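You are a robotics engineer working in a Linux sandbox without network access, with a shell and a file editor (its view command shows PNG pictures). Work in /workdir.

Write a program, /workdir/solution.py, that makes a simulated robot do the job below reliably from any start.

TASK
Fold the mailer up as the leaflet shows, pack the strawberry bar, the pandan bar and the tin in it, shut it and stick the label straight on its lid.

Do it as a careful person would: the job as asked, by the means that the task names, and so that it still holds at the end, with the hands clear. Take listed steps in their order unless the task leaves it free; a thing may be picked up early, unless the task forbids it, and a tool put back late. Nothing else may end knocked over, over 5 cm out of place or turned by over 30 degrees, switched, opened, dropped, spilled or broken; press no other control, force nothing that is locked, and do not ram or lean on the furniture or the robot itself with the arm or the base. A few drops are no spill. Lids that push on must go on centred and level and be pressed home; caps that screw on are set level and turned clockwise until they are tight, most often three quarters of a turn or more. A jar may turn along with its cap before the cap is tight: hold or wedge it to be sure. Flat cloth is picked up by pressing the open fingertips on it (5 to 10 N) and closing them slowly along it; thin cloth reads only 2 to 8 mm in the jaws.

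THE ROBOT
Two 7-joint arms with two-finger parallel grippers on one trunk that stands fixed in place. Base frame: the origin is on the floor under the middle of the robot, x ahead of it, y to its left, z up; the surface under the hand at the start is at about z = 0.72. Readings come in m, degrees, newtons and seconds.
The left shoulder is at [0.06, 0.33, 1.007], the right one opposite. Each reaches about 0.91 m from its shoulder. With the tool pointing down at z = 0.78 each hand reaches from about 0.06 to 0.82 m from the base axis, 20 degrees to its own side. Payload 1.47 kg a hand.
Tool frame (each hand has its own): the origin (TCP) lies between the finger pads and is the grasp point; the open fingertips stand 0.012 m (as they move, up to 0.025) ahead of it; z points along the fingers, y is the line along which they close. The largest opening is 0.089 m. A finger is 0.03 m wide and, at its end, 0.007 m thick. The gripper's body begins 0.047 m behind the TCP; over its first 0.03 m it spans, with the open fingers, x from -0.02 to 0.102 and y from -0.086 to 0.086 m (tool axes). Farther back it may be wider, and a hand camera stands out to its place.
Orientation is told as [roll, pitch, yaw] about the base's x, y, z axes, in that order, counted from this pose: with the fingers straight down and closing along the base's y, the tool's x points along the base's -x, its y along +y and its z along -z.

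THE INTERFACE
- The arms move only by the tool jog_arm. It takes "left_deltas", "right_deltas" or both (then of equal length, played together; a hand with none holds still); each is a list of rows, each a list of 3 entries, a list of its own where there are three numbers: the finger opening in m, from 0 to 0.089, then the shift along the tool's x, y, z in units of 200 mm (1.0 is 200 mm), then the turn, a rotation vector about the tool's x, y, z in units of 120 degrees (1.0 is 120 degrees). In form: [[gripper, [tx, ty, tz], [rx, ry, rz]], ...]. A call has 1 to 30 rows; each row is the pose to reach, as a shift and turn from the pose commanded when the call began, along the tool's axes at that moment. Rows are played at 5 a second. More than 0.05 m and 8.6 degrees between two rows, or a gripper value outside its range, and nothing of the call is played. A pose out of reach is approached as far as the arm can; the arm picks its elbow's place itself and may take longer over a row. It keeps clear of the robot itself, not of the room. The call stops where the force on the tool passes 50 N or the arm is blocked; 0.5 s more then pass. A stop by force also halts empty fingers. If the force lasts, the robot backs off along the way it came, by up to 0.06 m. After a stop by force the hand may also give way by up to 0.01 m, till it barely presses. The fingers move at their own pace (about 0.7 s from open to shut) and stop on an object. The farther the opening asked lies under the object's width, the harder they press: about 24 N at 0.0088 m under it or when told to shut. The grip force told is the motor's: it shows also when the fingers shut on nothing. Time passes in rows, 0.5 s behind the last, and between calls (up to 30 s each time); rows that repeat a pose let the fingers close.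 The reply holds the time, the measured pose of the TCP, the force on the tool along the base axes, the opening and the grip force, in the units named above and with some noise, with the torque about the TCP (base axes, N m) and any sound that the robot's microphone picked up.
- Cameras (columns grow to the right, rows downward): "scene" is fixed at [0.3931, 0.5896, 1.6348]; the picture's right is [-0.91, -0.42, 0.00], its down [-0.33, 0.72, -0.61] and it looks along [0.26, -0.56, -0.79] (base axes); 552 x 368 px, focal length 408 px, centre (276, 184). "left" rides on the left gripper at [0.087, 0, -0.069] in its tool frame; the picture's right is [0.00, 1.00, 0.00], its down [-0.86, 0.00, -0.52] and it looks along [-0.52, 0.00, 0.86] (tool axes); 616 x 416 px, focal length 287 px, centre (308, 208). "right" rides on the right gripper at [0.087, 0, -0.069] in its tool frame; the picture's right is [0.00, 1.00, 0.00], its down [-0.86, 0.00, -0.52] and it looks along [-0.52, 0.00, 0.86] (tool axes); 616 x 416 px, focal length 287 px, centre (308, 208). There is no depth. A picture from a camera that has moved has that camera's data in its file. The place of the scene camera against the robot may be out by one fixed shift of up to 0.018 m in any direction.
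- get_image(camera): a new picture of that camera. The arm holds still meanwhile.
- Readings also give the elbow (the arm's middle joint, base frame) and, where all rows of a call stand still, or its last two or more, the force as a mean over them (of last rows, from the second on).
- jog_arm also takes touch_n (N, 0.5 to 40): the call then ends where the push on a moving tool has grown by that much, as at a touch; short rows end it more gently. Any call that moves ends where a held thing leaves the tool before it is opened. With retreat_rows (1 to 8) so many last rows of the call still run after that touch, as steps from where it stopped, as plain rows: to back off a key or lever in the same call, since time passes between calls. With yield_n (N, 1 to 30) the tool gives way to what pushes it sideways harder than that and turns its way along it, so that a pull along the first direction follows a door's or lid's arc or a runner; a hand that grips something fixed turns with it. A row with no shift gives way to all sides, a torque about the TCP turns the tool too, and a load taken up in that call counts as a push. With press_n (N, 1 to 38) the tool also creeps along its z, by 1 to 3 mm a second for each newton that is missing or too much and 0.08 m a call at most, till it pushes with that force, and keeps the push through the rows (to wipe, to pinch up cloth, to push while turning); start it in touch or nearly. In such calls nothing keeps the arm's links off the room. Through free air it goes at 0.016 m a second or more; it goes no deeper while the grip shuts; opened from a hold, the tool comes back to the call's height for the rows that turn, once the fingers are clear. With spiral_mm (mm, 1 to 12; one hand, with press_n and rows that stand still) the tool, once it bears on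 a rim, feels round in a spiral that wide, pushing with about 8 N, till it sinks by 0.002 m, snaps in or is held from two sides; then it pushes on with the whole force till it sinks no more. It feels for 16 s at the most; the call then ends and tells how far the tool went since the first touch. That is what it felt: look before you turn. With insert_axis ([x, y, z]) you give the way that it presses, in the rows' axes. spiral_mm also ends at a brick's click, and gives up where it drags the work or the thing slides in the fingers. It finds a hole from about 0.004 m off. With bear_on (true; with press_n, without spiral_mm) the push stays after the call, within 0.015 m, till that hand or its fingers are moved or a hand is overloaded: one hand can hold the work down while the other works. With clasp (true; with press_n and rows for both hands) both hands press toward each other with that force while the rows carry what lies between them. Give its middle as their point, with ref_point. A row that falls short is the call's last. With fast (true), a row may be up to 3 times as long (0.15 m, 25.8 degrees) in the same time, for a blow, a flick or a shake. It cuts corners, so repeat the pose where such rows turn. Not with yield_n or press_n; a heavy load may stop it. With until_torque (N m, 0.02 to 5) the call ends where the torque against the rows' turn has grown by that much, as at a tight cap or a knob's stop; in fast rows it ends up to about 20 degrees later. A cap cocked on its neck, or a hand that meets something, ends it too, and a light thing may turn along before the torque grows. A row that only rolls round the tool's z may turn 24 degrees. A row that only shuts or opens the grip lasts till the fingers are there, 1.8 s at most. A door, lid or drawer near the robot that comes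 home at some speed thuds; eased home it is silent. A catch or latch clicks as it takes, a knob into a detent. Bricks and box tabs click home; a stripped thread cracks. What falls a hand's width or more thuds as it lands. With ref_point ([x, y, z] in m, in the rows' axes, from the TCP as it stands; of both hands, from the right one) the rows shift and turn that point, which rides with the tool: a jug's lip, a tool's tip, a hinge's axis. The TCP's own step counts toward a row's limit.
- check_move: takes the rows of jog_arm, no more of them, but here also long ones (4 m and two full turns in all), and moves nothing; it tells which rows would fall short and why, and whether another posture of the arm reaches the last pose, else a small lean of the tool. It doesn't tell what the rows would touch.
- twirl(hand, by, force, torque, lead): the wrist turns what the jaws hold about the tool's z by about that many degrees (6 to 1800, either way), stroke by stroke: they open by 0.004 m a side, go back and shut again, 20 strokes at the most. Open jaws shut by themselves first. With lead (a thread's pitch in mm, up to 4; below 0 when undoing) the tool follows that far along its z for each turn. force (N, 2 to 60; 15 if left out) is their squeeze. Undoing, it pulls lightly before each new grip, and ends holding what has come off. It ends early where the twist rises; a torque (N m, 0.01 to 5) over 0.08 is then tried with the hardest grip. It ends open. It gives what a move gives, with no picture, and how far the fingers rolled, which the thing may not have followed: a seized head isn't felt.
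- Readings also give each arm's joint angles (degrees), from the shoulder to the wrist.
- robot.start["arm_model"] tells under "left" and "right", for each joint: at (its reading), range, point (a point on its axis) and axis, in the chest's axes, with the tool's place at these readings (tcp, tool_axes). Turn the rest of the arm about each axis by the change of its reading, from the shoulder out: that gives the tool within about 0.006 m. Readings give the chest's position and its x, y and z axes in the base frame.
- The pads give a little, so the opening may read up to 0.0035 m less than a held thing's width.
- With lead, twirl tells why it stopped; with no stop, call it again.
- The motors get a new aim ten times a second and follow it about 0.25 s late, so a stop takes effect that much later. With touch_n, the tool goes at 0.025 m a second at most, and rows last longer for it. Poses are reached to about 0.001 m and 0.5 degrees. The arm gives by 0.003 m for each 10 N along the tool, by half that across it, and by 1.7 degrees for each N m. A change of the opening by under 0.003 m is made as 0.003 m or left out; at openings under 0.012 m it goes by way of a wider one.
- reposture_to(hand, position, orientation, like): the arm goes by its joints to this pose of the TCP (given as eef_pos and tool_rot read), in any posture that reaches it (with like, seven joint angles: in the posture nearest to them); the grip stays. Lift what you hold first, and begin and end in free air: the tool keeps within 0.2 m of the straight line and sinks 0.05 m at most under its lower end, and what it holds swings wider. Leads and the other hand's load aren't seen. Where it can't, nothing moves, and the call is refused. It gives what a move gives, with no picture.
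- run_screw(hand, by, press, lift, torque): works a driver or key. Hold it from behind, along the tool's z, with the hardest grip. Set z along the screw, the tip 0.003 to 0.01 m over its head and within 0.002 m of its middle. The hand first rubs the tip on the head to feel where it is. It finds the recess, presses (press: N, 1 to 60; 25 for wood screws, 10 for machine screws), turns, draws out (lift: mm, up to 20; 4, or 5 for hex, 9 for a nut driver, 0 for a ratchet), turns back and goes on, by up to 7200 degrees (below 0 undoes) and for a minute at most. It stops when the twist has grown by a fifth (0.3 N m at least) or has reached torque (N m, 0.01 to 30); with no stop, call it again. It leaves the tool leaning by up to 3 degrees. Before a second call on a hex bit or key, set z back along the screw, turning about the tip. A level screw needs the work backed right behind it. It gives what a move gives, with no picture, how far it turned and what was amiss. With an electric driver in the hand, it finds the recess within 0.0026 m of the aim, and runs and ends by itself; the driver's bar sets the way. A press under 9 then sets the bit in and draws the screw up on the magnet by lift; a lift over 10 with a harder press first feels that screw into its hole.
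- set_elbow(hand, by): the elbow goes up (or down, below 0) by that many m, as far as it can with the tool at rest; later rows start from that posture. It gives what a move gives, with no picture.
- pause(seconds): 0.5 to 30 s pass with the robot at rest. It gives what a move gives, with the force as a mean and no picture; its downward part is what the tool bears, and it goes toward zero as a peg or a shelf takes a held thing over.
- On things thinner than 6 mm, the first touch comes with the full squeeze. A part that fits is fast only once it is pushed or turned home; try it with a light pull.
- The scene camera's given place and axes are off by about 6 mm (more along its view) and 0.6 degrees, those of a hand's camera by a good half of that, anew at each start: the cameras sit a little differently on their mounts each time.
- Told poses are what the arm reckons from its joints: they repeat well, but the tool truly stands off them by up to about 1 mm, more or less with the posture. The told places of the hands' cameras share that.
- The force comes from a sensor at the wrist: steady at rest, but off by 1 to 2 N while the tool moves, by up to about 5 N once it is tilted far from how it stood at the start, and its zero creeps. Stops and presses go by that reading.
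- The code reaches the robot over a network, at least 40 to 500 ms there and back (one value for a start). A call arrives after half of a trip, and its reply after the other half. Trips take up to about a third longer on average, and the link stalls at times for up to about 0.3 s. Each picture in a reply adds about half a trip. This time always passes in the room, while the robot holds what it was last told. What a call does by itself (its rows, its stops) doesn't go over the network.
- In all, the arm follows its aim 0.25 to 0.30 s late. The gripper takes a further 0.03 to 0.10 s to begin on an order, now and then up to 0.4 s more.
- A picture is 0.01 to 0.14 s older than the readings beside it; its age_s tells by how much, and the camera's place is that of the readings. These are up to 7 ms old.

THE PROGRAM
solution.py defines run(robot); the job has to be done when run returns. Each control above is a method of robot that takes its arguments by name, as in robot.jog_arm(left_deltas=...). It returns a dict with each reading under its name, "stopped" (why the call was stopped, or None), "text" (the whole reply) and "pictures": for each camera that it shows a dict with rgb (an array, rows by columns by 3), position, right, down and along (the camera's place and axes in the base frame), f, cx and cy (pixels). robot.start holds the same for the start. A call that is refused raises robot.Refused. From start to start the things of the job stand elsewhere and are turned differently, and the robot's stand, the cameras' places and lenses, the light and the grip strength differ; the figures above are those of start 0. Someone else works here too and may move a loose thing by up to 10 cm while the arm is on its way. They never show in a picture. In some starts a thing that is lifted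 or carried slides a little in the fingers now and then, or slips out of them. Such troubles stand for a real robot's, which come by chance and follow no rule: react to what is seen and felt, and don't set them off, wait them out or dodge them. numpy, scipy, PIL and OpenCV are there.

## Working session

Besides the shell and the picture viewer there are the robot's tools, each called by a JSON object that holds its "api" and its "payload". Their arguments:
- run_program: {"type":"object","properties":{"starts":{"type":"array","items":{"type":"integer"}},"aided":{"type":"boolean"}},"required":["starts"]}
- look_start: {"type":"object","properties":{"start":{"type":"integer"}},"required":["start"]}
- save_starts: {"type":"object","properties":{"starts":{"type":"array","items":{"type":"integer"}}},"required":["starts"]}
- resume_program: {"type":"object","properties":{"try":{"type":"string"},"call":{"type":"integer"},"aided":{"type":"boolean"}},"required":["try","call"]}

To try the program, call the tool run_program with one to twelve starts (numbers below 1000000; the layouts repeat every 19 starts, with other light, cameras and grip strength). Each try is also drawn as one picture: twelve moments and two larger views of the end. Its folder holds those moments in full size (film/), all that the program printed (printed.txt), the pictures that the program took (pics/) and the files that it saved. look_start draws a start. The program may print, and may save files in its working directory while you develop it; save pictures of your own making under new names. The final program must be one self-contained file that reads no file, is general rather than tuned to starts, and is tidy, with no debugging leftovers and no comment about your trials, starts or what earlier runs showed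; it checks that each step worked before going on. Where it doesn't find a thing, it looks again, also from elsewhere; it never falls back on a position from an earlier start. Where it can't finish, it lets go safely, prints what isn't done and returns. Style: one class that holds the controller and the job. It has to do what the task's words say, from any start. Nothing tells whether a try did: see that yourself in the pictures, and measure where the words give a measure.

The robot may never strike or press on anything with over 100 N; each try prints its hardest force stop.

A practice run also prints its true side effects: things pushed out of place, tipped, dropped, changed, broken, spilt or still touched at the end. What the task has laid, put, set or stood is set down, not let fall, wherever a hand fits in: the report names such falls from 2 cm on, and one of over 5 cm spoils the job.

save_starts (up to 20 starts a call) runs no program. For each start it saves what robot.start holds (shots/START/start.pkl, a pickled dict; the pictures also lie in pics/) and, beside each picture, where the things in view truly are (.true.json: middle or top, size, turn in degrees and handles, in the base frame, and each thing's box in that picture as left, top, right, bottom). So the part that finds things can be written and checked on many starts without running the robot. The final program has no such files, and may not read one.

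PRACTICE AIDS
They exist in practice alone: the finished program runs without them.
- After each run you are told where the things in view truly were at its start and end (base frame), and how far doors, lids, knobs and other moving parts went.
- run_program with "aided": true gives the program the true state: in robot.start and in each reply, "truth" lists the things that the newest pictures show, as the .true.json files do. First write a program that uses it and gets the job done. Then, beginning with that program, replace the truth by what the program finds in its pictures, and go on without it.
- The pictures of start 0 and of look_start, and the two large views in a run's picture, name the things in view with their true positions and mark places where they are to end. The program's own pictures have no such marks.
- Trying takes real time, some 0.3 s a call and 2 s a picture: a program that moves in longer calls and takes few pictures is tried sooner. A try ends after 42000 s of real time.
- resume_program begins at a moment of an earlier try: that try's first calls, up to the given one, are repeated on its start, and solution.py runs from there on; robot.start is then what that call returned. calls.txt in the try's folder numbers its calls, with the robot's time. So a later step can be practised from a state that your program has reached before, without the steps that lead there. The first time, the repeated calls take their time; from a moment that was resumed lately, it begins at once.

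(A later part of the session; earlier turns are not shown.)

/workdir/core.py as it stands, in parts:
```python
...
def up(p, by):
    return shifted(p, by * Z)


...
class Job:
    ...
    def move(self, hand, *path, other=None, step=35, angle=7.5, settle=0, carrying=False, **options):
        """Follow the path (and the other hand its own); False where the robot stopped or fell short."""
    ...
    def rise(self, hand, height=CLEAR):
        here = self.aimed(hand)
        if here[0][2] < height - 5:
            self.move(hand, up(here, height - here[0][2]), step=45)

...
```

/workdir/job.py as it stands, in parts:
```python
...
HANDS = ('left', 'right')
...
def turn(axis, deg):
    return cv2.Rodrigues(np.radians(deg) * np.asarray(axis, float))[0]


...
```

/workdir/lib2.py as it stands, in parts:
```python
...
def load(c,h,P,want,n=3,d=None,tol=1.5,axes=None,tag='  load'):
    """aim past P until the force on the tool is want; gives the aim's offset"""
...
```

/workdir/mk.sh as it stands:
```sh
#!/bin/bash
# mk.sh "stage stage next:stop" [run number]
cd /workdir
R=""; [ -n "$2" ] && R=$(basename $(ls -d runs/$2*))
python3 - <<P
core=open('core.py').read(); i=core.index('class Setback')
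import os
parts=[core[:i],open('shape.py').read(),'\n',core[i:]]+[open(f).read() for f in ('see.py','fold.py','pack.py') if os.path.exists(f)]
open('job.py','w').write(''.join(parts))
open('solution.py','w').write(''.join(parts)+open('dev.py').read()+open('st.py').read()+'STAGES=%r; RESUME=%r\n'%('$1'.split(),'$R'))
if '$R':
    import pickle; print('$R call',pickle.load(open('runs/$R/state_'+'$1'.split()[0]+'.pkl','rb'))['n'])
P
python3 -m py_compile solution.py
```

View /workdir/v/a.png

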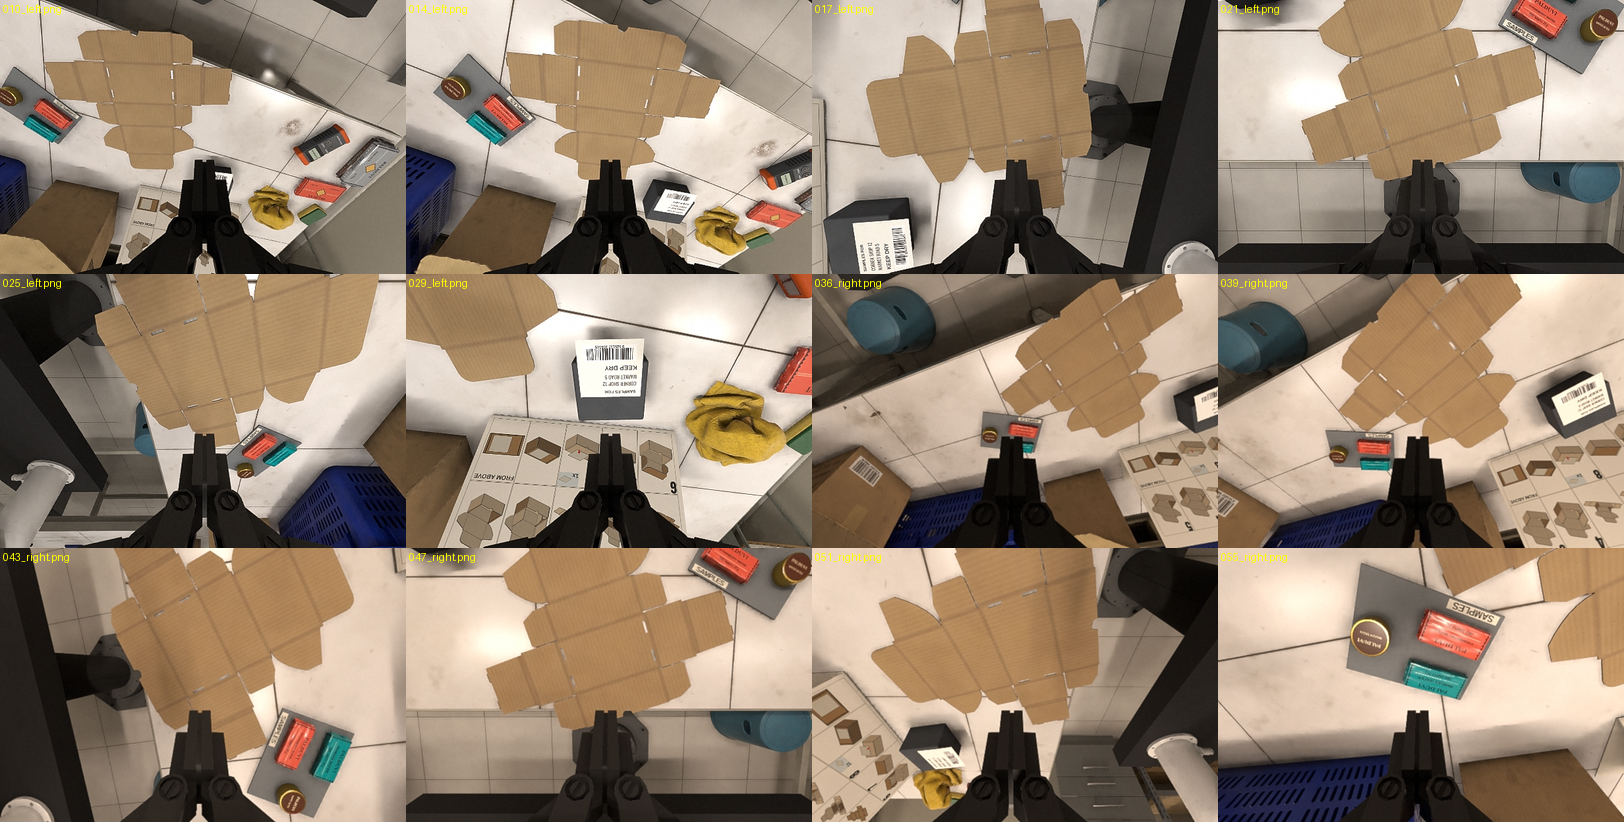

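```bash
cd /workdir; python3 - <<'P'
s=open('core.py').read()
s=s.replace("            self.move(hand, up(here, height - here[0][2]), step=45)","            Job.move(self, hand, up(here, height - here[0][2]), step=45)")
open('core.py','w').write(s)
P
./mk.sh survey
```

```text
(no output)
```

{"api": "run_program", "payload": {"starts": [20,21,22,23,24,25,26,27,28], "aided": true}}

```text
start 20: the program ran to its end; ended at 78 s after 45 calls; force stops 0; side effects: none; picture: runs/065_start20/film.png
truly, at the start (base frame, m): mailer middle [0.372, -0.025, 0.721], turned -97.0 degrees; strawberry bar middle [0.545, -0.291, 0.735], turned -102.0 degrees; mailer inside top [0.376, -0.025, 0.723], turned -97.0 degrees; pandan bar middle [0.618, -0.303, 0.735], turned -99.0 degrees; tin middle [0.561, -0.403, 0.738], turned -100.0 degrees; label middle [0.544, 0.245, 0.795], turned -93.0 degrees; mailer left back ear middle [0.478, 0.078, 0.721], turned to 0.0 degrees (shut 90.0, open 0.0); mailer left outer wall middle [0.388, 0.105, 0.721], turned to -0.0 degrees (shut 90.0, open 0.0); mailer left wall top middle [0.394, 0.146, 0.721], turned to 0.0 degrees (shut 90.0, open 0.0); mailer left inner wall middle [0.399, 0.186, 0.721], turned to 0.0 degrees (shut 90.0, open 0.0); mailer right inner wall middle [0.346, -0.235, 0.721], turned to 0.0 degrees (shut 90.0, open 0.0); mailer right wall top middle [0.351, -0.195, 0.721], turned to 0.0 degrees (shut 90.0, open 0.0); mailer left lid wing middle [0.57, 0.061, 0.721], turned to 0.0 degrees (shut 90.0, open 0.0); label feeder middle [0.581, 0.243, 0.757], turned -93.0 degrees; mailer right outer wall middle [0.356, -0.155, 0.721], turned to -0.0 degrees (shut 90.0, open 0.0); mailer back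 wall middle [0.466, -0.037, 0.721], turned to -0.0 degrees (shut 90.0, open 0.0)
truly, at the end (base frame, m): mailer middle [0.372, -0.025, 0.721], turned -97.0 degrees; strawberry bar middle [0.545, -0.291, 0.735], turned -102.0 degrees; mailer inside top [0.376, -0.025, 0.723], turned -97.0 degrees; pandan bar middle [0.618, -0.303, 0.735], turned -99.0 degrees; tin middle [0.561, -0.403, 0.738], turned -100.0 degrees; label middle [0.544, 0.245, 0.795], turned -93.0 degrees; barcode reader middle [0.34, 0.49, 0.742], turned -30.0 degrees; mailer right inner wall middle [0.346, -0.235, 0.721], turned to 0.0 degrees (shut 90.0, open 0.0); sample board middle [0.568, -0.335, 0.723], turned -100.0 degrees; mailer right wall top middle [0.351, -0.195, 0.721], turned to 0.0 degrees (shut 90.0, open 0.0); label feeder middle [0.581, 0.243, 0.757], turned -93.0 degrees; mailer left inner wall middle [0.399, 0.186, 0.721], turned to 0.0 degrees (shut 90.0, open 0.0); mailer right outer wall middle [0.356, -0.155, 0.721], turned to -0.0 degrees (shut 90.0, open 0.0); mailer left wall top middle [0.394, 0.146, 0.721], turned to 0.0 degrees (shut 90.0, open 0.0); mailer right back ear middle [0.45, -0.151, 0.721], turned to 0.0 degrees (shut 90.0, open 0.0); strawberry wafer pack middle [0.52, 0.635, 0.731], turned -86.0 degrees
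truly, parts that move: mailer left back ear turns from 90 (shut) to 0 (open) degrees: 0 at the start, 0 to 0 on the way, 0 at the end; mailer left outer wall turns from 90 (shut) to 0 (open) degrees: -0 at the start, -0 to -0 on the way, -0 at the end; mailer left wall top turns from 90 (shut) to 0 (open) degrees: 0 at the start, 0 to 0 on the way, 0 at the end; mailer left inner wall turns from 90 (shut) to 0 (open) degrees: 0 at the start, 0 to 0 on the way, 0 at the end; mailer right inner wall turns from 90 (shut) to 0 (open) degrees: 0 at the start, 0 to 0 on the way, 0 at the end; mailer right wall top turns from 90 (shut) to 0 (open) degrees: 0 at the start, 0 to 0 on the way, 0 at the end; mailer left lid wing turns from 90 (shut) to 0 (open) degrees: 0 at the start, 0 to 0 on the way, 0 at the end; mailer right outer wall turns from 90 (shut) to 0 (open) degrees: -0 at the start, -0 to -0 on the way, -0 at the end
== survey @0 t=0

start 21: the program ran to its end; ended at 66 s after 42 calls; force stops 0; side effects: none; picture: runs/065_start21/film.png
truly, at the start (base frame, m): mailer middle [0.453, 0.088, 0.721], turned -94.0 degrees; strawberry bar middle [0.649, -0.159, 0.735], turned -86.0 degrees; mailer inside top [0.457, 0.088, 0.723], turned -94.0 degrees; pandan bar middle [0.722, -0.151, 0.735], turned -83.0 degrees; tin middle [0.696, -0.262, 0.738], turned -84.0 degrees; label middle [0.652, 0.405, 0.795], turned -113.0 degrees; label feeder middle [0.686, 0.39, 0.757], turned -113.0 degrees; mailer left back ear middle [0.553, 0.197, 0.721], turned to 0.0 degrees (shut 90.0, open 0.0); mailer left inner wall middle [0.467, 0.3, 0.721], turned to 0.0 degrees (shut 90.0, open 0.0); mailer left lid wing middle [0.645, 0.186,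 0.721], turned to 0.0 degrees (shut 90.0, open 0.0); mailer left wall top middle [0.464, 0.26, 0.721], turned to 0.0 degrees (shut 90.0, open 0.0); mailer left outer wall middle [0.461, 0.219, 0.721], turned to -0.0 degrees (shut 90.0, open 0.0); mailer right inner wall middle [0.439, -0.123, 0.721], turned to 0.0 degrees (shut 90.0, open 0.0); mailer right wall top middle [0.442, -0.083, 0.721], turned to 0.0 degrees (shut 90.0, open 0.0); mailer right outer wall middle [0.444, -0.043, 0.721], turned to -0.0 degrees (shut 90.0, open 0.0); mailer back wall middle [0.547, 0.082, 0.721], turned to -0.0 degrees (shut 90.0, open 0.0)
truly, at the end (base frame, m): mailer middle [0.453, 0.088, 0.721], turned -94.0 degrees; strawberry bar middle [0.649, -0.159, 0.735], turned -86.0 degrees; mailer inside top [0.457, 0.088, 0.723], turned -94.0 degrees; pandan bar middle [0.722, -0.151, 0.735], turned -83.0 degrees; tin middle [0.696, -0.262, 0.738], turned -84.0 degrees; label middle [0.652, 0.405, 0.795], turned -113.0 degrees; mailer left inner wall middle [0.467, 0.3, 0.721], turned to 0.0 degrees (shut 90.0, open 0.0); mailer left wall top middle [0.464, 0.26, 0.721], turned to 0.0 degrees (shut 90.0, open 0.0); mailer left front ear middle [0.368, 0.209, 0.721], turned to -0.0 degrees (shut 90.0, open 0.0); mailer left outer wall middle [0.461, 0.219, 0.721], turned to -0.0 degrees (shut 90.0, open 0.0); barcode reader middle [0.44, 0.64, 0.742], turned -30.0 degrees; mailer left back ear middle [0.553, 0.197, 0.721], turned to 0.0 degrees (shut 90.0, open 0.0); label feeder middle [0.686, 0.39, 0.757], turned -113.0 degrees; mailer right inner wall middle [0.439, -0.123, 0.721], turned to 0.0 degrees (shut 90.0, open 0.0); mailer front wall middle [0.359, 0.094, 0.721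], turned to -0.0 degrees (shut 90.0, open 0.0)
truly, parts that move: mailer left back ear turns from 90 (shut) to 0 (open) degrees: 0 at the start, 0 to 0 on the way, 0 at the end; mailer left inner wall turns from 90 (shut) to 0 (open) degrees: 0 at the start, 0 to 0 on the way, 0 at the end; mailer left lid wing turns from 90 (shut) to 0 (open) degrees: 0 at the start, 0 to 0 on the way, 0 at the end; mailer left wall top turns from 90 (shut) to 0 (open) degrees: 0 at the start, 0 to 0 on the way, 0 at the end; mailer left outer wall turns from 90 (shut) to 0 (open) degrees: -0 at the start, -0 to -0 on the way, -0 at the end; mailer right inner wall turns from 90 (shut) to 0 (open) degrees: 0 at the start, 0 to 0 on the way, 0 at the end; mailer right wall top turns from 90 (shut) to 0 (open) degrees: 0 at the start, 0 to 0 on the way, 0 at the end; mailer right outer wall turns from 90 (shut) to 0 (open) degrees: -0 at the start, -0 to -0 on the way, -0 at the end
== survey @0 t=0

start 22: the program ran to its end; ended at 80 s after 44 calls; force stops 0; side effects: none; picture: runs/065_start22/film.png
truly, at the start (base frame, m): mailer middle [0.424, 0.041, 0.721], turned -94.0 degrees; strawberry bar middle [0.528, -0.361, 0.735], turned -4.0 degrees; mailer inside top [0.428, 0.041, 0.723], turned -94.0 degrees; pandan bar middle [0.531, -0.287, 0.735], turned -1.0 degrees; tin middle [0.637, -0.331, 0.738], turned -2.0 degrees; label middle [0.532, 0.311, 0.795], turned -101.0 degrees; mailer left back ear middle [0.524, 0.15, 0.721], turned to 0.0 degrees (shut 90.0, open 0.0); mailer back wall middle [0.518, 0.034, 0.721], turned to -0.0 degrees (shut 90.0, open 0.0); mailer left lid wing middle [0.617, 0.138, 0.721], turned to 0.0 degrees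 (shut 90.0, open 0.0); mailer lid middle [0.61, 0.028, 0.721], turned to -0.0 degrees (shut 90.0, open 0.0); mailer left outer wall middle [0.433, 0.172, 0.721], turned to -0.0 degrees (shut 90.0, open 0.0); mailer tuck flap middle [0.699, 0.022, 0.721], turned to -0.0 degrees (shut 90.0, open 0.0); mailer left wall top middle [0.436, 0.212, 0.721], turned to 0.0 degrees (shut 90.0, open 0.0); label feeder middle [0.568, 0.303, 0.757], turned -101.0 degrees; mailer right back ear middle [0.509, -0.08, 0.721], turned to 0.0 degrees (shut 90.0, open 0.0); mailer right lid wing middle [0.602, -0.081, 0.721], turned to 0.0 degrees (shut 90.0, open 0.0)
truly, at the end (base frame, m): mailer middle [0.424, 0.041, 0.721], turned -94.0 degrees; strawberry bar middle [0.528, -0.361, 0.735], turned -4.0 degrees; pandan bar middle [0.531, -0.287, 0.735], turned -1.0 degrees; tin middle [0.637, -0.331, 0.738], turned -2.0 degrees; label middle [0.532, 0.311, 0.795], turned -101.0 degrees; label feeder middle [0.568, 0.303, 0.757], turned -101.0 degrees; barcode reader middle [0.34, 0.59, 0.742], turned -30.0 degrees; mailer left inner wall middle [0.439, 0.253, 0.721], turned to 0.0 degrees (shut 90.0, open 0.0); mailer left wall top middle [0.436, 0.212, 0.721], turned to 0.0 degrees (shut 90.0, open 0.0); sample board middle [0.569, -0.333, 0.723], turned -2.0 degrees; mailer right inner wall middle [0.41, -0.171, 0.721], turned to 0.0 degrees (shut 90.0, open 0.0); mailer left outer wall middle [0.433, 0.172, 0.721], turned to -0.0 degrees (shut 90.0, open 0.0); mailer left front ear middle [0.34, 0.162, 0.721], turned to -0.0 degrees (shut 90.0, open 0.0); mailer right wall top middle [0.412, -0.131, 0.721], turned to 0.0 degrees (shut 90.0, open 0.0); strawberry wafer multipack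 middle [0.801, -0.456, 0.977], turned 87.0 degrees; mailer left back ear middle [0.524, 0.15, 0.721], turned to 0.0 degrees (shut 90.0, open 0.0)
truly, parts that move: mailer left back ear turns from 90 (shut) to 0 (open) degrees: 0 at the start, 0 to 0 on the way, 0 at the end; mailer back wall turns from 90 (shut) to 0 (open) degrees: -0 at the start, -0 to -0 on the way, -0 at the end; mailer left lid wing turns from 90 (shut) to 0 (open) degrees: 0 at the start, 0 to 0 on the way, 0 at the end; mailer lid turns from 90 (shut) to 0 (open) degrees: -0 at the start, -0 to -0 on the way, -0 at the end; mailer left outer wall turns from 90 (shut) to 0 (open) degrees: -0 at the start, -0 to -0 on the way, -0 at the end; mailer tuck flap turns from 90 (shut) to 0 (open) degrees: -0 at the start, -0 to -0 on the way, -0 at the end; mailer left wall top turns from 90 (shut) to 0 (open) degrees: 0 at the start, 0 to 0 on the way, 0 at the end; mailer right back ear turns from 90 (shut) to 0 (open) degrees: 0 at the start, 0 to 0 on the way, 0 at the end
== survey @0 t=0

start 23: the program ran to its end; ended at 71 s after 44 calls; force stops 0; side effects: none; picture: runs/065_start23/film.png
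truly, at the start (base frame, m): mailer middle [0.377, -0.013, 0.721], turned -76.0 degrees; strawberry bar middle [0.533, -0.263, 0.735], turned -100.0 degrees; mailer inside top [0.381, -0.012, 0.723], turned -76.0 degrees; pandan bar middle [0.606, -0.274, 0.735], turned -97.0 degrees; tin middle [0.552, -0.375, 0.738], turned -98.0 degrees; label middle [0.566, 0.267, 0.795], turned -106.0 degrees; mailer back wall middle [0.469, 0.009, 0.721], turned to -0.0 degrees (shut 90.0, open 0.0); mailer lid middle [0.558, 0.03, 0.721], turned to -0.0 degrees (shut 90.0, open 0.0); mailer left back ear middle [0.44, 0.12, 0.721], turned to 0.0 degrees (shut 90.0, open 0.0); mailer left lid wing middle [0.532, 0.137, 0.721], turned to 0.0 degrees (shut 90.0, open 0.0); mailer tuck flap middle [0.645, 0.051, 0.721], turned to -0.0 degrees (shut 90.0, open 0.0); mailer left outer wall middle [0.347, 0.114, 0.721], turned to -0.0 degrees (shut 90.0, open 0.0); mailer right lid wing middle [0.584, -0.077, 0.721], turned to 0.0 degrees (shut 90.0, open 0.0); mailer right back ear middle [0.494, -0.104, 0.721], turned to 0.0 degrees (shut 90.0, open 0.0); label feeder middle [0.601, 0.257, 0.757], turned -106.0 degrees; mailer left wall top middle [0.337, 0.154, 0.721], turned to 0.0 degrees (shut 90.0, open 0.0)
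truly, at the end (base frame, m): mailer middle [0.377, -0.013, 0.721], turned -76.0 degrees; strawberry bar middle [0.533, -0.263, 0.735], turned -100.0 degrees; mailer inside top [0.381, -0.012, 0.723], turned -76.0 degrees; pandan bar middle [0.606, -0.274, 0.735], turned -97.0 degrees; tin middle [0.552, -0.375, 0.738], turned -98.0 degrees; label middle [0.566, 0.267, 0.795], turned -106.0 degrees; barcode reader clear key middle [0.316, 0.538, 0.763], slid to -0.0 (shut 0.0, open 0.002); barcode reader power key middle [0.33, 0.562, 0.763], slid to -0.0 (shut 0.0, open 0.002); barcode reader middle [0.34, 0.54, 0.742], turned -30.0 degrees; mailer right inner wall middle [0.427, -0.22, 0.721], turned to 0.0 degrees (shut 90.0, open 0.0); sample board middle [0.557, -0.307, 0.723], turned -98.0 degrees; mailer left inner wall middle [0.328, 0.193, 0.721], turned to 0.0 degrees (shut 90.0, open 0.0); label feeder middle [0.601, 0.257, 0.757], turned -106.0 degrees; mailer right wall top middle [0.417, -0.18, 0.721], turned to 0.0 degrees (shut 90.0, open 0.0); mailer left wall top middle [0.337, 0.154, 0.721], turned to 0.0 degrees (shut 90.0, open 0.0); mailer right outer wall middle [0.408, -0.141, 0.721], turned to -0.0 degrees (shut 90.0, open 0.0)
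truly, parts that move: mailer back wall turns from 90 (shut) to 0 (open) degrees: -0 at the start, -0 to -0 on the way, -0 at the end; mailer lid turns from 90 (shut) to 0 (open) degrees: -0 at the start, -0 to -0 on the way, -0 at the end; mailer left back ear turns from 90 (shut) to 0 (open) degrees: 0 at the start, 0 to 0 on the way, 0 at the end; mailer left lid wing turns from 90 (shut) to 0 (open) degrees: 0 at the start, 0 to 0 on the way, 0 at the end; mailer tuck flap turns from 90 (shut) to 0 (open) degrees: -0 at the start, -0 to -0 on the way, -0 at the end; mailer left outer wall turns from 90 (shut) to 0 (open) degrees: -0 at the start, -0 to -0 on the way, -0 at the end; mailer right lid wing turns from 90 (shut) to 0 (open) degrees: 0 at the start, 0 to 0 on the way, 0 at the end; mailer right back ear turns from 90 (shut) to 0 (open) degrees: 0 at the start, 0 to 0 on the way, 0 at the end
== survey @0 t=0

start 24: the program ran to its end; ended at 67 s after 44 calls; force stops 0; side effects: none; picture: runs/065_start24/film.png
truly, at the start (base frame, m): mailer middle [0.388, 0.1, 0.721], turned -88.0 degrees; strawberry bar middle [0.686, -0.116, 0.735], turned 180.0 degrees; mailer inside top [0.392, 0.1, 0.723], turned -88.0 degrees; pandan bar middle [0.688, -0.19, 0.735], turned -177.0 degrees; tin middle [0.579, -0.154, 0.738], turned -178.0 degrees; label middle [0.562, 0.351, 0.795], turned -107.0 degrees; near empty carton flap middle [0.779, -0.085, 1.004], turned to 212.0 degrees (shut 0.0, open 190.0); sample board middle [0.647, -0.147, 0.723], turned -178.0 degrees; pandan wafer multipack middle [0.801, -0.408, 0.889], turned 87.0 degrees; mailer left outer wall middle [0.385, 0.231, 0.721], turned to -0.0 degrees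 (shut 90.0, open 0.0); mailer left wall top middle [0.383, 0.272, 0.721], turned to 0.0 degrees (shut 90.0, open 0.0); mailer left back ear middle [0.478, 0.218, 0.721], turned to 0.0 degrees (shut 90.0, open 0.0); mailer left inner wall middle [0.382, 0.312, 0.721], turned to 0.0 degrees (shut 90.0, open 0.0); mailer right inner wall middle [0.395, -0.112, 0.721], turned to 0.0 degrees (shut 90.0, open 0.0); mailer left front ear middle [0.293, 0.213, 0.721], turned to -0.0 degrees (shut 90.0, open 0.0); mailer right lid wing middle [0.577, -0.004, 0.721], turned to 0.0 degrees (shut 90.0, open 0.0)
truly, at the end (base frame, m): mailer middle [0.388, 0.1, 0.721], turned -88.0 degrees; mailer inside top [0.392, 0.1, 0.723], turned -88.0 degrees; pandan bar middle [0.688, -0.19, 0.735], turned -177.0 degrees; tin middle [0.579, -0.154, 0.738], turned -178.0 degrees; label middle [0.562, 0.351, 0.795], turned -107.0 degrees; mailer left inner wall middle [0.382, 0.312, 0.721], turned to 0.0 degrees (shut 90.0, open 0.0); mailer left wall top middle [0.383, 0.272, 0.721], turned to 0.0 degrees (shut 90.0, open 0.0); mailer left outer wall middle [0.385, 0.231, 0.721], turned to -0.0 degrees (shut 90.0, open 0.0); label feeder middle [0.597, 0.34, 0.757], turned -107.0 degrees; mailer left back ear middle [0.478, 0.218, 0.721], turned to 0.0 degrees (shut 90.0, open 0.0); mailer left front ear middle [0.293, 0.213, 0.721], turned to -0.0 degrees (shut 90.0, open 0.0); barcode reader middle [0.34, 0.64, 0.742], turned -30.0 degrees; mailer left lid wing middle [0.571, 0.216, 0.721], turned to 0.0 degrees (shut 90.0, open 0.0); mailer right inner wall middle [0.395, -0.112, 0.721], turned to 0.0 degrees (shut 90.0, open 0.0)
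truly, parts that move: near empty carton flap turns from 0 (shut) to 190 (open) degrees: 212 at the start, 212 to 212 on the way, 212 at the end; mailer left outer wall turns from 90 (shut) to 0 (open) degrees: -0 at the start, -0 to -0 on the way, -0 at the end; mailer left wall top turns from 90 (shut) to 0 (open) degrees: 0 at the start, 0 to 0 on the way, 0 at the end; mailer left back ear turns from 90 (shut) to 0 (open) degrees: 0 at the start, 0 to 0 on the way, 0 at the end; mailer left inner wall turns from 90 (shut) to 0 (open) degrees: 0 at the start, 0 to 0 on the way, 0 at the end; mailer right inner wall turns from 90 (shut) to 0 (open) degrees: 0 at the start, 0 to 0 on the way, 0 at the end; mailer left front ear turns from 90 (shut) to 0 (open) degrees: -0 at the start, -0 to -0 on the way, -0 at the end; mailer right lid wing turns from 90 (shut) to 0 (open) degrees: 0 at the start, 0 to 0 on the way, 0 at the end
== survey @0 t=0

start 25: the program ran to its end; ended at 74 s after 44 calls; force stops 0; side effects: none; picture: runs/065_start25/film.png
truly, at the start (base frame, m): mailer middle [0.401, 0.029, 0.721], turned -77.0 degrees; strawberry bar middle [0.456, -0.284, 0.735], turned -88.0 degrees; mailer inside top [0.405, 0.03, 0.723], turned -77.0 degrees; pandan bar middle [0.53, -0.279, 0.735], turned -85.0 degrees; tin middle [0.499, -0.39, 0.738], turned -86.0 degrees; label middle [0.583, 0.296, 0.795], turned -97.0 degrees; sample board middle [0.489, -0.322, 0.723], turned -86.0 degrees; mailer right inner wall middle [0.447, -0.178, 0.721], turned to 0.0 degrees (shut 90.0, open 0.0); mailer left outer wall middle [0.372, 0.157, 0.721], turned to -0.0 degrees (shut 90.0, open 0.0); mailer front wall middle [0.31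, 0.009, 0.721], turned to 0.0 degrees (shut 90.0, open 0.0); mailer left front ear middle [0.286, 0.121, 0.721], turned to -0.0 degrees (shut 90.0, open 0.0); mailer back wall middle [0.493, 0.05, 0.721], turned to -0.0 degrees (shut 90.0, open 0.0); mailer right wall top middle [0.438, -0.139, 0.721], turned to 0.0 degrees (shut 90.0, open 0.0); mailer left back ear middle [0.466, 0.162, 0.721], turned to 0.0 degrees (shut 90.0, open 0.0); mailer left wall top middle [0.364, 0.197, 0.721], turned to 0.0 degrees (shut 90.0, open 0.0); mailer left inner wall middle [0.355, 0.236, 0.721], turned to 0.0 degrees (shut 90.0, open 0.0)
truly, at the end (base frame, m): mailer middle [0.401, 0.029, 0.721], turned -77.0 degrees; strawberry bar middle [0.456, -0.284, 0.735], turned -88.0 degrees; mailer inside top [0.405, 0.03, 0.723], turned -77.0 degrees; tin middle [0.499, -0.39, 0.738], turned -86.0 degrees; label middle [0.583, 0.296, 0.795], turned -97.0 degrees; sample board middle [0.489, -0.322, 0.723], turned -86.0 degrees; barcode reader middle [0.34, 0.59, 0.742], turned -30.0 degrees; mailer left inner wall middle [0.355, 0.236, 0.721], turned to 0.0 degrees (shut 90.0, open 0.0); mailer left wall top middle [0.364, 0.197, 0.721], turned to 0.0 degrees (shut 90.0, open 0.0); label feeder middle [0.62, 0.292, 0.757], turned -97.0 degrees; mailer right inner wall middle [0.447, -0.178, 0.721], turned to 0.0 degrees (shut 90.0, open 0.0); mailer left outer wall middle [0.372, 0.157, 0.721], turned to -0.0 degrees (shut 90.0, open 0.0); mailer left back ear middle [0.466, 0.162, 0.721], turned to 0.0 degrees (shut 90.0, open 0.0); mailer right wall top middle [0.438, -0.139, 0.721], turned to 0.0 degrees (shut 90.0, open 0.0); mailer left lid wing middle [0.558, 0.177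, 0.721], turned to 0.0 degrees (shut 90.0, open 0.0); mailer left front ear middle [0.286, 0.121, 0.721], turned to -0.0 degrees (shut 90.0, open 0.0)
truly, parts that move: mailer right inner wall turns from 90 (shut) to 0 (open) degrees: 0 at the start, 0 to 0 on the way, 0 at the end; mailer left outer wall turns from 90 (shut) to 0 (open) degrees: -0 at the start, -0 to -0 on the way, -0 at the end; mailer front wall turns from 90 (shut) to 0 (open) degrees: 0 at the start, 0 to 0 on the way, 0 at the end; mailer left front ear turns from 90 (shut) to 0 (open) degrees: -0 at the start, -0 to -0 on the way, -0 at the end; mailer back wall turns from 90 (shut) to 0 (open) degrees: -0 at the start, -0 to -0 on the way, -0 at the end; mailer right wall top turns from 90 (shut) to 0 (open) degrees: 0 at the start, 0 to 0 on the way, 0 at the end; mailer left back ear turns from 90 (shut) to 0 (open) degrees: 0 at the start, 0 to 0 on the way, 0 at the end; mailer left wall top turns from 90 (shut) to 0 (open) degrees: 0 at the start, 0 to 0 on the way, 0 at the end
== survey @0 t=0

start 26: the program ran to its end; ended at 74 s after 44 calls; force stops 0; side effects: none; picture: runs/065_start26/film.png
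truly, at the start (base frame, m): mailer middle [0.419, 0.091, 0.721], turned -111.0 degrees; strawberry bar middle [0.591, -0.273, 0.735], turned 83.0 degrees; mailer inside top [0.423, 0.09, 0.723], turned -111.0 degrees; pandan bar middle [0.517, -0.266, 0.735], turned 86.0 degrees; tin middle [0.566, -0.162, 0.738], turned 85.0 degrees; label middle [0.564, 0.363, 0.795], turned -74.0 degrees; mailer left outer wall middle [0.467, 0.213, 0.721], turned to -0.0 degrees (shut 90.0, open 0.0); mailer left wall top middle [0.481, 0.251, 0.721], turned to 0.0 degrees (shut 90.0, open 0.0); mailer left back ear middle [0.547, 0.165, 0.721], turned to 0.0 degrees (shut 90.0, open 0.0); mailer left inner wall middle [0.496, 0.289, 0.721], turned to 0.0 degrees (shut 90.0, open 0.0); mailer left front ear middle [0.375, 0.232, 0.721], turned to -0.0 degrees (shut 90.0, open 0.0); mailer back wall middle [0.507, 0.057, 0.721], turned to -0.0 degrees (shut 90.0, open 0.0); mailer left lid wing middle [0.632, 0.126, 0.721], turned to 0.0 degrees (shut 90.0, open 0.0); mailer front wall middle [0.332, 0.125, 0.721], turned to 0.0 degrees (shut 90.0, open 0.0); label feeder middle [0.599, 0.373, 0.757], turned -74.0 degrees; mailer lid middle [0.593, 0.024, 0.721], turned to -0.0 degrees (shut 90.0, open 0.0)
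truly, at the end (base frame, m): mailer middle [0.419, 0.091, 0.721], turned -111.0 degrees; mailer inside top [0.423, 0.09, 0.723], turned -111.0 degrees; pandan bar middle [0.517, -0.266, 0.735], turned 86.0 degrees; label middle [0.564, 0.363, 0.795], turned -74.0 degrees; mailer left inner wall middle [0.496, 0.289, 0.721], turned to 0.0 degrees (shut 90.0, open 0.0); label feeder middle [0.599, 0.373, 0.757], turned -74.0 degrees; mailer left front ear middle [0.375, 0.232, 0.721], turned to -0.0 degrees (shut 90.0, open 0.0); mailer left wall top middle [0.481, 0.251, 0.721], turned to 0.0 degrees (shut 90.0, open 0.0); mailer left outer wall middle [0.467, 0.213, 0.721], turned to -0.0 degrees (shut 90.0, open 0.0); barcode reader middle [0.34, 0.64, 0.742], turned -30.0 degrees; sample board middle [0.565, -0.231, 0.723], turned 85.0 degrees; strawberry wafer multipack middle [0.801, -0.406, 0.977], turned 87.0 degrees; mailer front wall middle [0.332, 0.125, 0.721], turned to 0.0 degrees (shut 90.0, open 0.0); mailer left back ear middle [0.547, 0.165, 0.721], turned to 0.0 degrees (shut 90.0, open 0.0); mailer right inner wall middle [0.343, -0.107, 0.721], turned to 0.0 degrees (shut 90.0, open 0.0)
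truly, parts that move: mailer left outer wall turns from 90 (shut) to 0 (open) degrees: -0 at the start, -0 to -0 on the way, -0 at the end; mailer left wall top turns from 90 (shut) to 0 (open) degrees: 0 at the start, 0 to 0 on the way, 0 at the end; mailer left back ear turns from 90 (shut) to 0 (open) degrees: 0 at the start, 0 to 0 on the way, 0 at the end; mailer left inner wall turns from 90 (shut) to 0 (open) degrees: 0 at the start, 0 to 0 on the way, 0 at the end; mailer left front ear turns from 90 (shut) to 0 (open) degrees: -0 at the start, -0 to -0 on the way, -0 at the end; mailer back wall turns from 90 (shut) to 0 (open) degrees: -0 at the start, -0 to -0 on the way, -0 at the end; mailer left lid wing turns from 90 (shut) to 0 (open) degrees: 0 at the start, 0 to 0 on the way, 0 at the end; mailer front wall turns from 90 (shut) to 0 (open) degrees: 0 at the start, 0 to 0 on the way, 0 at the end
== survey @0 t=0

start 27: the program ran to its end; ended at 76 s after 45 calls; force stops 0; side effects: none; picture: runs/065_start27/film.png
truly, at the start (base frame, m): mailer middle [0.415, 0.062, 0.721], turned -90.0 degrees; strawberry bar middle [0.591, -0.286, 0.735], turned 170.0 degrees; mailer inside top [0.419, 0.062, 0.723], turned -90.0 degrees; pandan bar middle [0.58, -0.359, 0.735], turned 173.0 degrees; tin middle [0.479, -0.305, 0.738], turned 172.0 degrees; label middle [0.549, 0.342, 0.795], turned -88.0 degrees; mailer left outer wall middle [0.415, 0.193, 0.721], turned to -0.0 degrees (shut 90.0, open 0.0); mailer left wall top middle [0.416, 0.234, 0.721], turned to 0.0 degrees (shut 90.0, open 0.0); mailer left back ear middle [0.508, 0.177, 0.721], turned to 0.0 degrees (shut 90.0, open 0.0); mailer right inner wall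 middle [0.413, -0.15, 0.721], turned to 0.0 degrees (shut 90.0, open 0.0); mailer left inner wall middle [0.416, 0.274, 0.721], turned to 0.0 degrees (shut 90.0, open 0.0); mailer left front ear middle [0.323, 0.178, 0.721], turned to -0.0 degrees (shut 90.0, open 0.0); mailer right wall top middle [0.414, -0.11, 0.721], turned to 0.0 degrees (shut 90.0, open 0.0); mailer back wall middle [0.509, 0.061, 0.721], turned to -0.0 degrees (shut 90.0, open 0.0); mailer right outer wall middle [0.414, -0.069, 0.721], turned to -0.0 degrees (shut 90.0, open 0.0); mailer front wall middle [0.321, 0.062, 0.721], turned to 0.0 degrees (shut 90.0, open 0.0)
truly, at the end (base frame, m): mailer middle [0.415, 0.062, 0.721], turned -90.0 degrees; strawberry bar middle [0.591, -0.286, 0.735], turned 170.0 degrees; mailer inside top [0.419, 0.062, 0.723], turned -90.0 degrees; pandan bar middle [0.58, -0.359, 0.735], turned 173.0 degrees; tin middle [0.479, -0.305, 0.738], turned 172.0 degrees; label middle [0.549, 0.342, 0.795], turned -88.0 degrees; mailer left inner wall middle [0.416, 0.274, 0.721], turned to 0.0 degrees (shut 90.0, open 0.0); barcode reader middle [0.34, 0.59, 0.742], turned -30.0 degrees; label feeder middle [0.586, 0.343, 0.757], turned -88.0 degrees; mailer left wall top middle [0.416, 0.234, 0.721], turned to 0.0 degrees (shut 90.0, open 0.0); sample board middle [0.547, -0.31, 0.723], turned 172.0 degrees; mailer left outer wall middle [0.415, 0.193, 0.721], turned to -0.0 degrees (shut 90.0, open 0.0); mailer left front ear middle [0.323, 0.178, 0.721], turned to -0.0 degrees (shut 90.0, open 0.0); mailer right inner wall middle [0.413, -0.15, 0.721], turned to 0.0 degrees (shut 90.0, open 0.0); mailer left back ear middle [0.508, 0.177, 0.721], turned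 to 0.0 degrees (shut 90.0, open 0.0); mailer right wall top middle [0.414, -0.11, 0.721], turned to 0.0 degrees (shut 90.0, open 0.0)
truly, parts that move: mailer left outer wall turns from 90 (shut) to 0 (open) degrees: -0 at the start, -0 to -0 on the way, -0 at the end; mailer left wall top turns from 90 (shut) to 0 (open) degrees: 0 at the start, 0 to 0 on the way, 0 at the end; mailer left back ear turns from 90 (shut) to 0 (open) degrees: 0 at the start, 0 to 0 on the way, 0 at the end; mailer right inner wall turns from 90 (shut) to 0 (open) degrees: 0 at the start, 0 to 0 on the way, 0 at the end; mailer left inner wall turns from 90 (shut) to 0 (open) degrees: 0 at the start, 0 to 0 on the way, 0 at the end; mailer left front ear turns from 90 (shut) to 0 (open) degrees: -0 at the start, -0 to -0 on the way, -0 at the end; mailer right wall top turns from 90 (shut) to 0 (open) degrees: 0 at the start, 0 to 0 on the way, 0 at the end; mailer back wall turns from 90 (shut) to 0 (open) degrees: -0 at the start, -0 to -0 on the way, -0 at the end
== survey @0 t=0

start 28: the program ran to its end; ended at 68 s after 43 calls; force stops 0; side effects: none; picture: runs/065_start28/film.png
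truly, at the start (base frame, m): mailer middle [0.451, 0.027, 0.721], turned -72.0 degrees; strawberry bar middle [0.627, -0.183, 0.735], turned -86.0 degrees; mailer inside top [0.455, 0.028, 0.723], turned -72.0 degrees; pandan bar middle [0.701, -0.176, 0.735], turned -83.0 degrees; tin middle [0.673, -0.287, 0.738], turned -84.0 degrees; label middle [0.662, 0.394, 0.795], turned -97.0 degrees; mailer right front ear middle [0.4, -0.111, 0.721], turned to -0.0 degrees (shut 90.0, open 0.0); mailer left wall top middle [0.397, 0.19, 0.721], turned to 0.0 degrees (shut 90.0, open 0.0); mailer right inner wall middle [0.518, -0.174, 0.721], turned to 0.0 degrees (shut 90.0, open 0.0); mailer right wall top middle [0.505, -0.136, 0.721], turned to 0.0 degrees (shut 90.0, open 0.0); mailer left outer wall middle [0.41, 0.151, 0.721], turned to -0.0 degrees (shut 90.0, open 0.0); mailer left inner wall middle [0.384, 0.228, 0.721], turned to 0.0 degrees (shut 90.0, open 0.0); mailer right outer wall middle [0.493, -0.097, 0.721], turned to -0.0 degrees (shut 90.0, open 0.0); mailer left back ear middle [0.502, 0.166, 0.721], turned to 0.0 degrees (shut 90.0, open 0.0); mailer left front ear middle [0.327, 0.107, 0.721], turned to -0.0 degrees (shut 90.0, open 0.0); mailer left lid wing middle [0.592, 0.19, 0.721], turned to 0.0 degrees (shut 90.0, open 0.0)
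truly, at the end (base frame, m): mailer middle [0.451, 0.027, 0.721], turned -72.0 degrees; strawberry bar middle [0.627, -0.183, 0.735], turned -86.0 degrees; pandan bar middle [0.701, -0.176, 0.735], turned -83.0 degrees; tin middle [0.673, -0.287, 0.738], turned -84.0 degrees; label middle [0.662, 0.394, 0.795], turned -97.0 degrees; mailer left inner wall middle [0.384, 0.228, 0.721], turned to 0.0 degrees (shut 90.0, open 0.0); barcode reader middle [0.44, 0.64, 0.742], turned -30.0 degrees; mailer left outer wall middle [0.41, 0.151, 0.721], turned to -0.0 degrees (shut 90.0, open 0.0); mailer right inner wall middle [0.518, -0.174, 0.721], turned to 0.0 degrees (shut 90.0, open 0.0); label feeder middle [0.698, 0.389, 0.757], turned -97.0 degrees; mailer right front ear middle [0.4, -0.111, 0.721], turned to -0.0 degrees (shut 90.0, open 0.0); mailer right wall top middle [0.505, -0.136, 0.721], turned to 0.0 degrees (shut 90.0, open 0.0); mailer left lid wing middle [0.592, 0.19, 0.721], turned to 0.0 degrees (shut 90.0, open 0.0)
truly, parts that move: mailer right front ear turns from 90 (shut) to 0 (open) degrees: -0 at the start, -0 to -0 on the way, -0 at the end; mailer left wall top turns from 90 (shut) to 0 (open) degrees: 0 at the start, 0 to 0 on the way, 0 at the end; mailer right inner wall turns from 90 (shut) to 0 (open) degrees: 0 at the start, 0 to 0 on the way, 0 at the end; mailer right wall top turns from 90 (shut) to 0 (open) degrees: 0 at the start, 0 to 0 on the way, 0 at the end; mailer left outer wall turns from 90 (shut) to 0 (open) degrees: -0 at the start, -0 to -0 on the way, -0 at the end; mailer left inner wall turns from 90 (shut) to 0 (open) degrees: 0 at the start, 0 to 0 on the way, 0 at the end; mailer right outer wall turns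 from 90 (shut) to 0 (open) degrees: -0 at the start, -0 to -0 on the way, -0 at the end; mailer left back ear turns from 90 (shut) to 0 (open) degrees: 0 at the start, 0 to 0 on the way, 0 at the end
== survey @0 t=0
```

```bash
cd /workdir; cat > sv.py <<'P'
exec(open('/workdir/job.py').read())
import glob,pickle,sys
from PIL import Image
np.set_printoptions(suppress=True,linewidth=200,precision=2)
def surveys():
    for f in sorted(glob.glob('/workdir/runs/*/survey.pkl')):
        D,T=pickle.load(open(f,'rb')); yield int(f.split('start')[1].split('/')[0]),D,T
def tplace(t): return np.array([1000*t['centre'][0],1000*t['centre'][1],(t['yaw']+180)%180-90])
def prj(p,P):
    D=np.asarray(P)/1000-p['position']; z=D@p['along']
    return np.stack([p['cx']+p['f']*(D@p['right'])/z,p['cy']+p['f']*(D@p['down'])/z],-1)
P
cat > t10.py <<'P'
exec(open('/workdir/sv.py').read())
for n,D,T in surveys():
    m=tplace(T['mailer']); W=lambda m,P:np.array(P)@turn(Z,m[2]).T+[m[0],m[1],720]
    for h in HANDS:
        p=[d[2] for d in D if d[1]==h and d[0]=='cal0'][0]; im=cv2.GaussianBlur(p['rgb'].astype(np.float32),(0,0),1.5)
        def col(P):
            q=prj(p,P).round().astype(int); q=q[(q[:,0]>0)&(q[:,0]<616)&(q[:,1]>0)&(q[:,1]<416)]
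            return np.median(im[q[:,1],q[:,0]],0) if len(q) else np.ones(3)
        t=col(W(m,[(x,y,0) for x in (90,120,150,200) for y in (-190,190)])); c=col(W(m,[(x,y,3) for x in (-30,20,100,180) for y in (-50,0,50)]))
        f=lambda c,r=np.ones(3):np.array([np.log(c[0]/c[1]*r[1]/r[0]),np.log(c[1]/c[2]*r[2]/r[1]),c[1]/r[1]])
        o=[f(col(W(tplace(T[k]),[(x,y,z) for x in a for y in b])),t) for k,z,a,b in (('strawberry bar',24,(-8,0,8),(-30,0,30)),('pandan bar',24,(-8,0,8),(-30,0,30)),('tin',31,(-12,0,12),(-12,0,12)))] if h=='right' else []
        print(n,h[0],p['f'],'table',f(t),'card',f(c,t),*o)
P
python3 t10.py
```

```text
19 l 287.2 table [  0.05   0.05 224.73] card [0.16 0.29 0.64]
19 r 287.2 table [  0.11   0.1  209.65] card [0.16 0.3  0.65] [0.79 0.21 0.44] [-1.81 -0.05  0.65] [0.3  0.25 0.36]
20 l 287.2 table [  0.07   0.05 206.51] card [0.18 0.29 0.65]
20 r 287.2 table [  0.07   0.07 196.67] card [0.17 0.29 0.66] [0.86 0.21 0.42] [-1.59 -0.05  0.64] [0.33 0.2  0.34]
21 l 287.2 table [  0.05  -0.01 189.6 ] card [0.18 0.29 0.61]
21 r 287.2 table [  0.01   0.01 213.3 ] card [0.18 0.28 0.61] [0.87 0.2  0.39] [-1.98 -0.05  0.61] [0.26 0.3  0.34]
22 l 287.2 table [  0.01   0.   184.05] card [0.17 0.29 0.69]
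22 r 287.2 table [  0.03   0.05 163.45] card [0.17 0.29 0.7 ] [0.87 0.21 0.44] [-1.62 -0.05  0.68] [0.32 0.26 0.37]
23 l 287.2 table [  0.05   0.05 151.17] card [0.19 0.3  0.61]
23 r 287.2 table [  0.07   0.04 157.4 ] card [0.18 0.29 0.62] [0.88 0.18 0.38] [-1.27 -0.06  0.59] [0.26 0.25 0.37]
24 l 287.2 table [  0.06   0.09 158.25] card [0.19 0.28 0.74]
24 r 287.2 table [  0.05   0.08 127.5 ] card [0.18 0.32 0.72] [0.12 0.12 0.07] [-2.49 -0.04  0.63] [0.38 0.3  0.35]
25 l 287.2 table [ -0.01   0.03 169.53] card [0.17 0.29 0.63]
25 r 287.2 table [ -0.01   0.02 171.89] card [0.17 0.29 0.65] [0.81 0.21 0.41] [-1.87 -0.05  0.59] [0.3  0.36 0.37]
26 l 287.2 table [ -0.01   0.   168.41] card [0.17 0.28 0.66]
26 r 287.2 table [  0.06   0.06 218.43] card [0.17 0.27 0.66] [0.78 0.17 0.45] [-1.36 -0.06  0.69] [0.26 0.25 0.43]
27 l 287.2 table [  0.04   0.05 159.96] card [0.18 0.3  0.62]
27 r 287.2 table [  0.01   0.02 171.13] card [0.17 0.29 0.64] [0.88 0.21 0.41] [-1.73 -0.05  0.65] [0.29 0.25 0.4 ]
28 l 287.2 table [  0.03   0.01 175.52] card [0.17 0.3  0.65]
28 r 287.2 table [  0.05   0.03 196.9 ] card [0.16 0.29 0.67] [0.81 0.2  0.45] [-1.69 -0.05  0.66] [0.28 0.26 0.35]
```

```bash
cd /workdir; cat > t11.py <<'P'
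import pickle,glob,numpy as np
for f in sorted(glob.glob('/workdir/runs/*/log.pkl')):
    try: L=pickle.load(open(f,'rb'))
    except Exception: continue
    last={}; out=[]
    for o in L:
        for t in o.get('truth') or []:
            n=t['name']
            if n in('mailer','tin','strawberry bar','pandan bar','label feeder','sample board'):
                c=1000*np.array(t['centre'])
                if n in last and np.linalg.norm(c-last[n][0])>12 and abs(c[2]-last[n][0][2])<3 and 'left_eef_pos' in o:
                    d=[np.linalg.norm(1000*np.array(o[h+'_eef_pos'])-last[n][0]).round() for h in('left','right')]
                    if min(d)>0: out.append(f"{n[:6]} n{last[n][1]}-{o.get('n')} {(c-last[n][0])[:2]} dyaw {t['yaw']-last[n][2]} d{np.array(d)}")
                last[n]=c,o.get('n'),t['yaw']
    if out: print(f.split('/')[3],out[:3])
P
python3 t11.py | cut -c1-260 | tail -30
```

```text
028_start8 ['mailer nNone-None [79. 12.] dyaw 8.0 d[197.  93.]']
029_start8 ['mailer n41-42 [34. -1.] dyaw -1.0 d[ 63. 110.]']
031_start8 ['mailer n68-69 [18.  3.] dyaw 5.0 d[201. 101.]']
043_start8 ['mailer n175-176 [   0. -117.] dyaw 6.0 d[155. 371.]']
044_start8 ['mailer n173-174 [   0. -124.] dyaw 6.0 d[160. 570.]']
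046_start8 ['tin n257-258 [-62. 238.] dyaw -344.0 d[712. 248.]', 'tin n264-265 [  8. -50.] dyaw -3.0 d[563.  22.]', 'strawb n276-277 [-199.  233.] dyaw -342.0 d[717. 319.]']
047_start8 ['pandan n295-296 [-186.  296.] dyaw -165.0 d[785. 359.]']
060_start5 ['label  n21-22 [-30.  10.] dyaw 1.0 d[130. 828.]']
062_start8 ['mailer n394-395 [-24.   6.] dyaw 1.0 d[143. 477.]']
```

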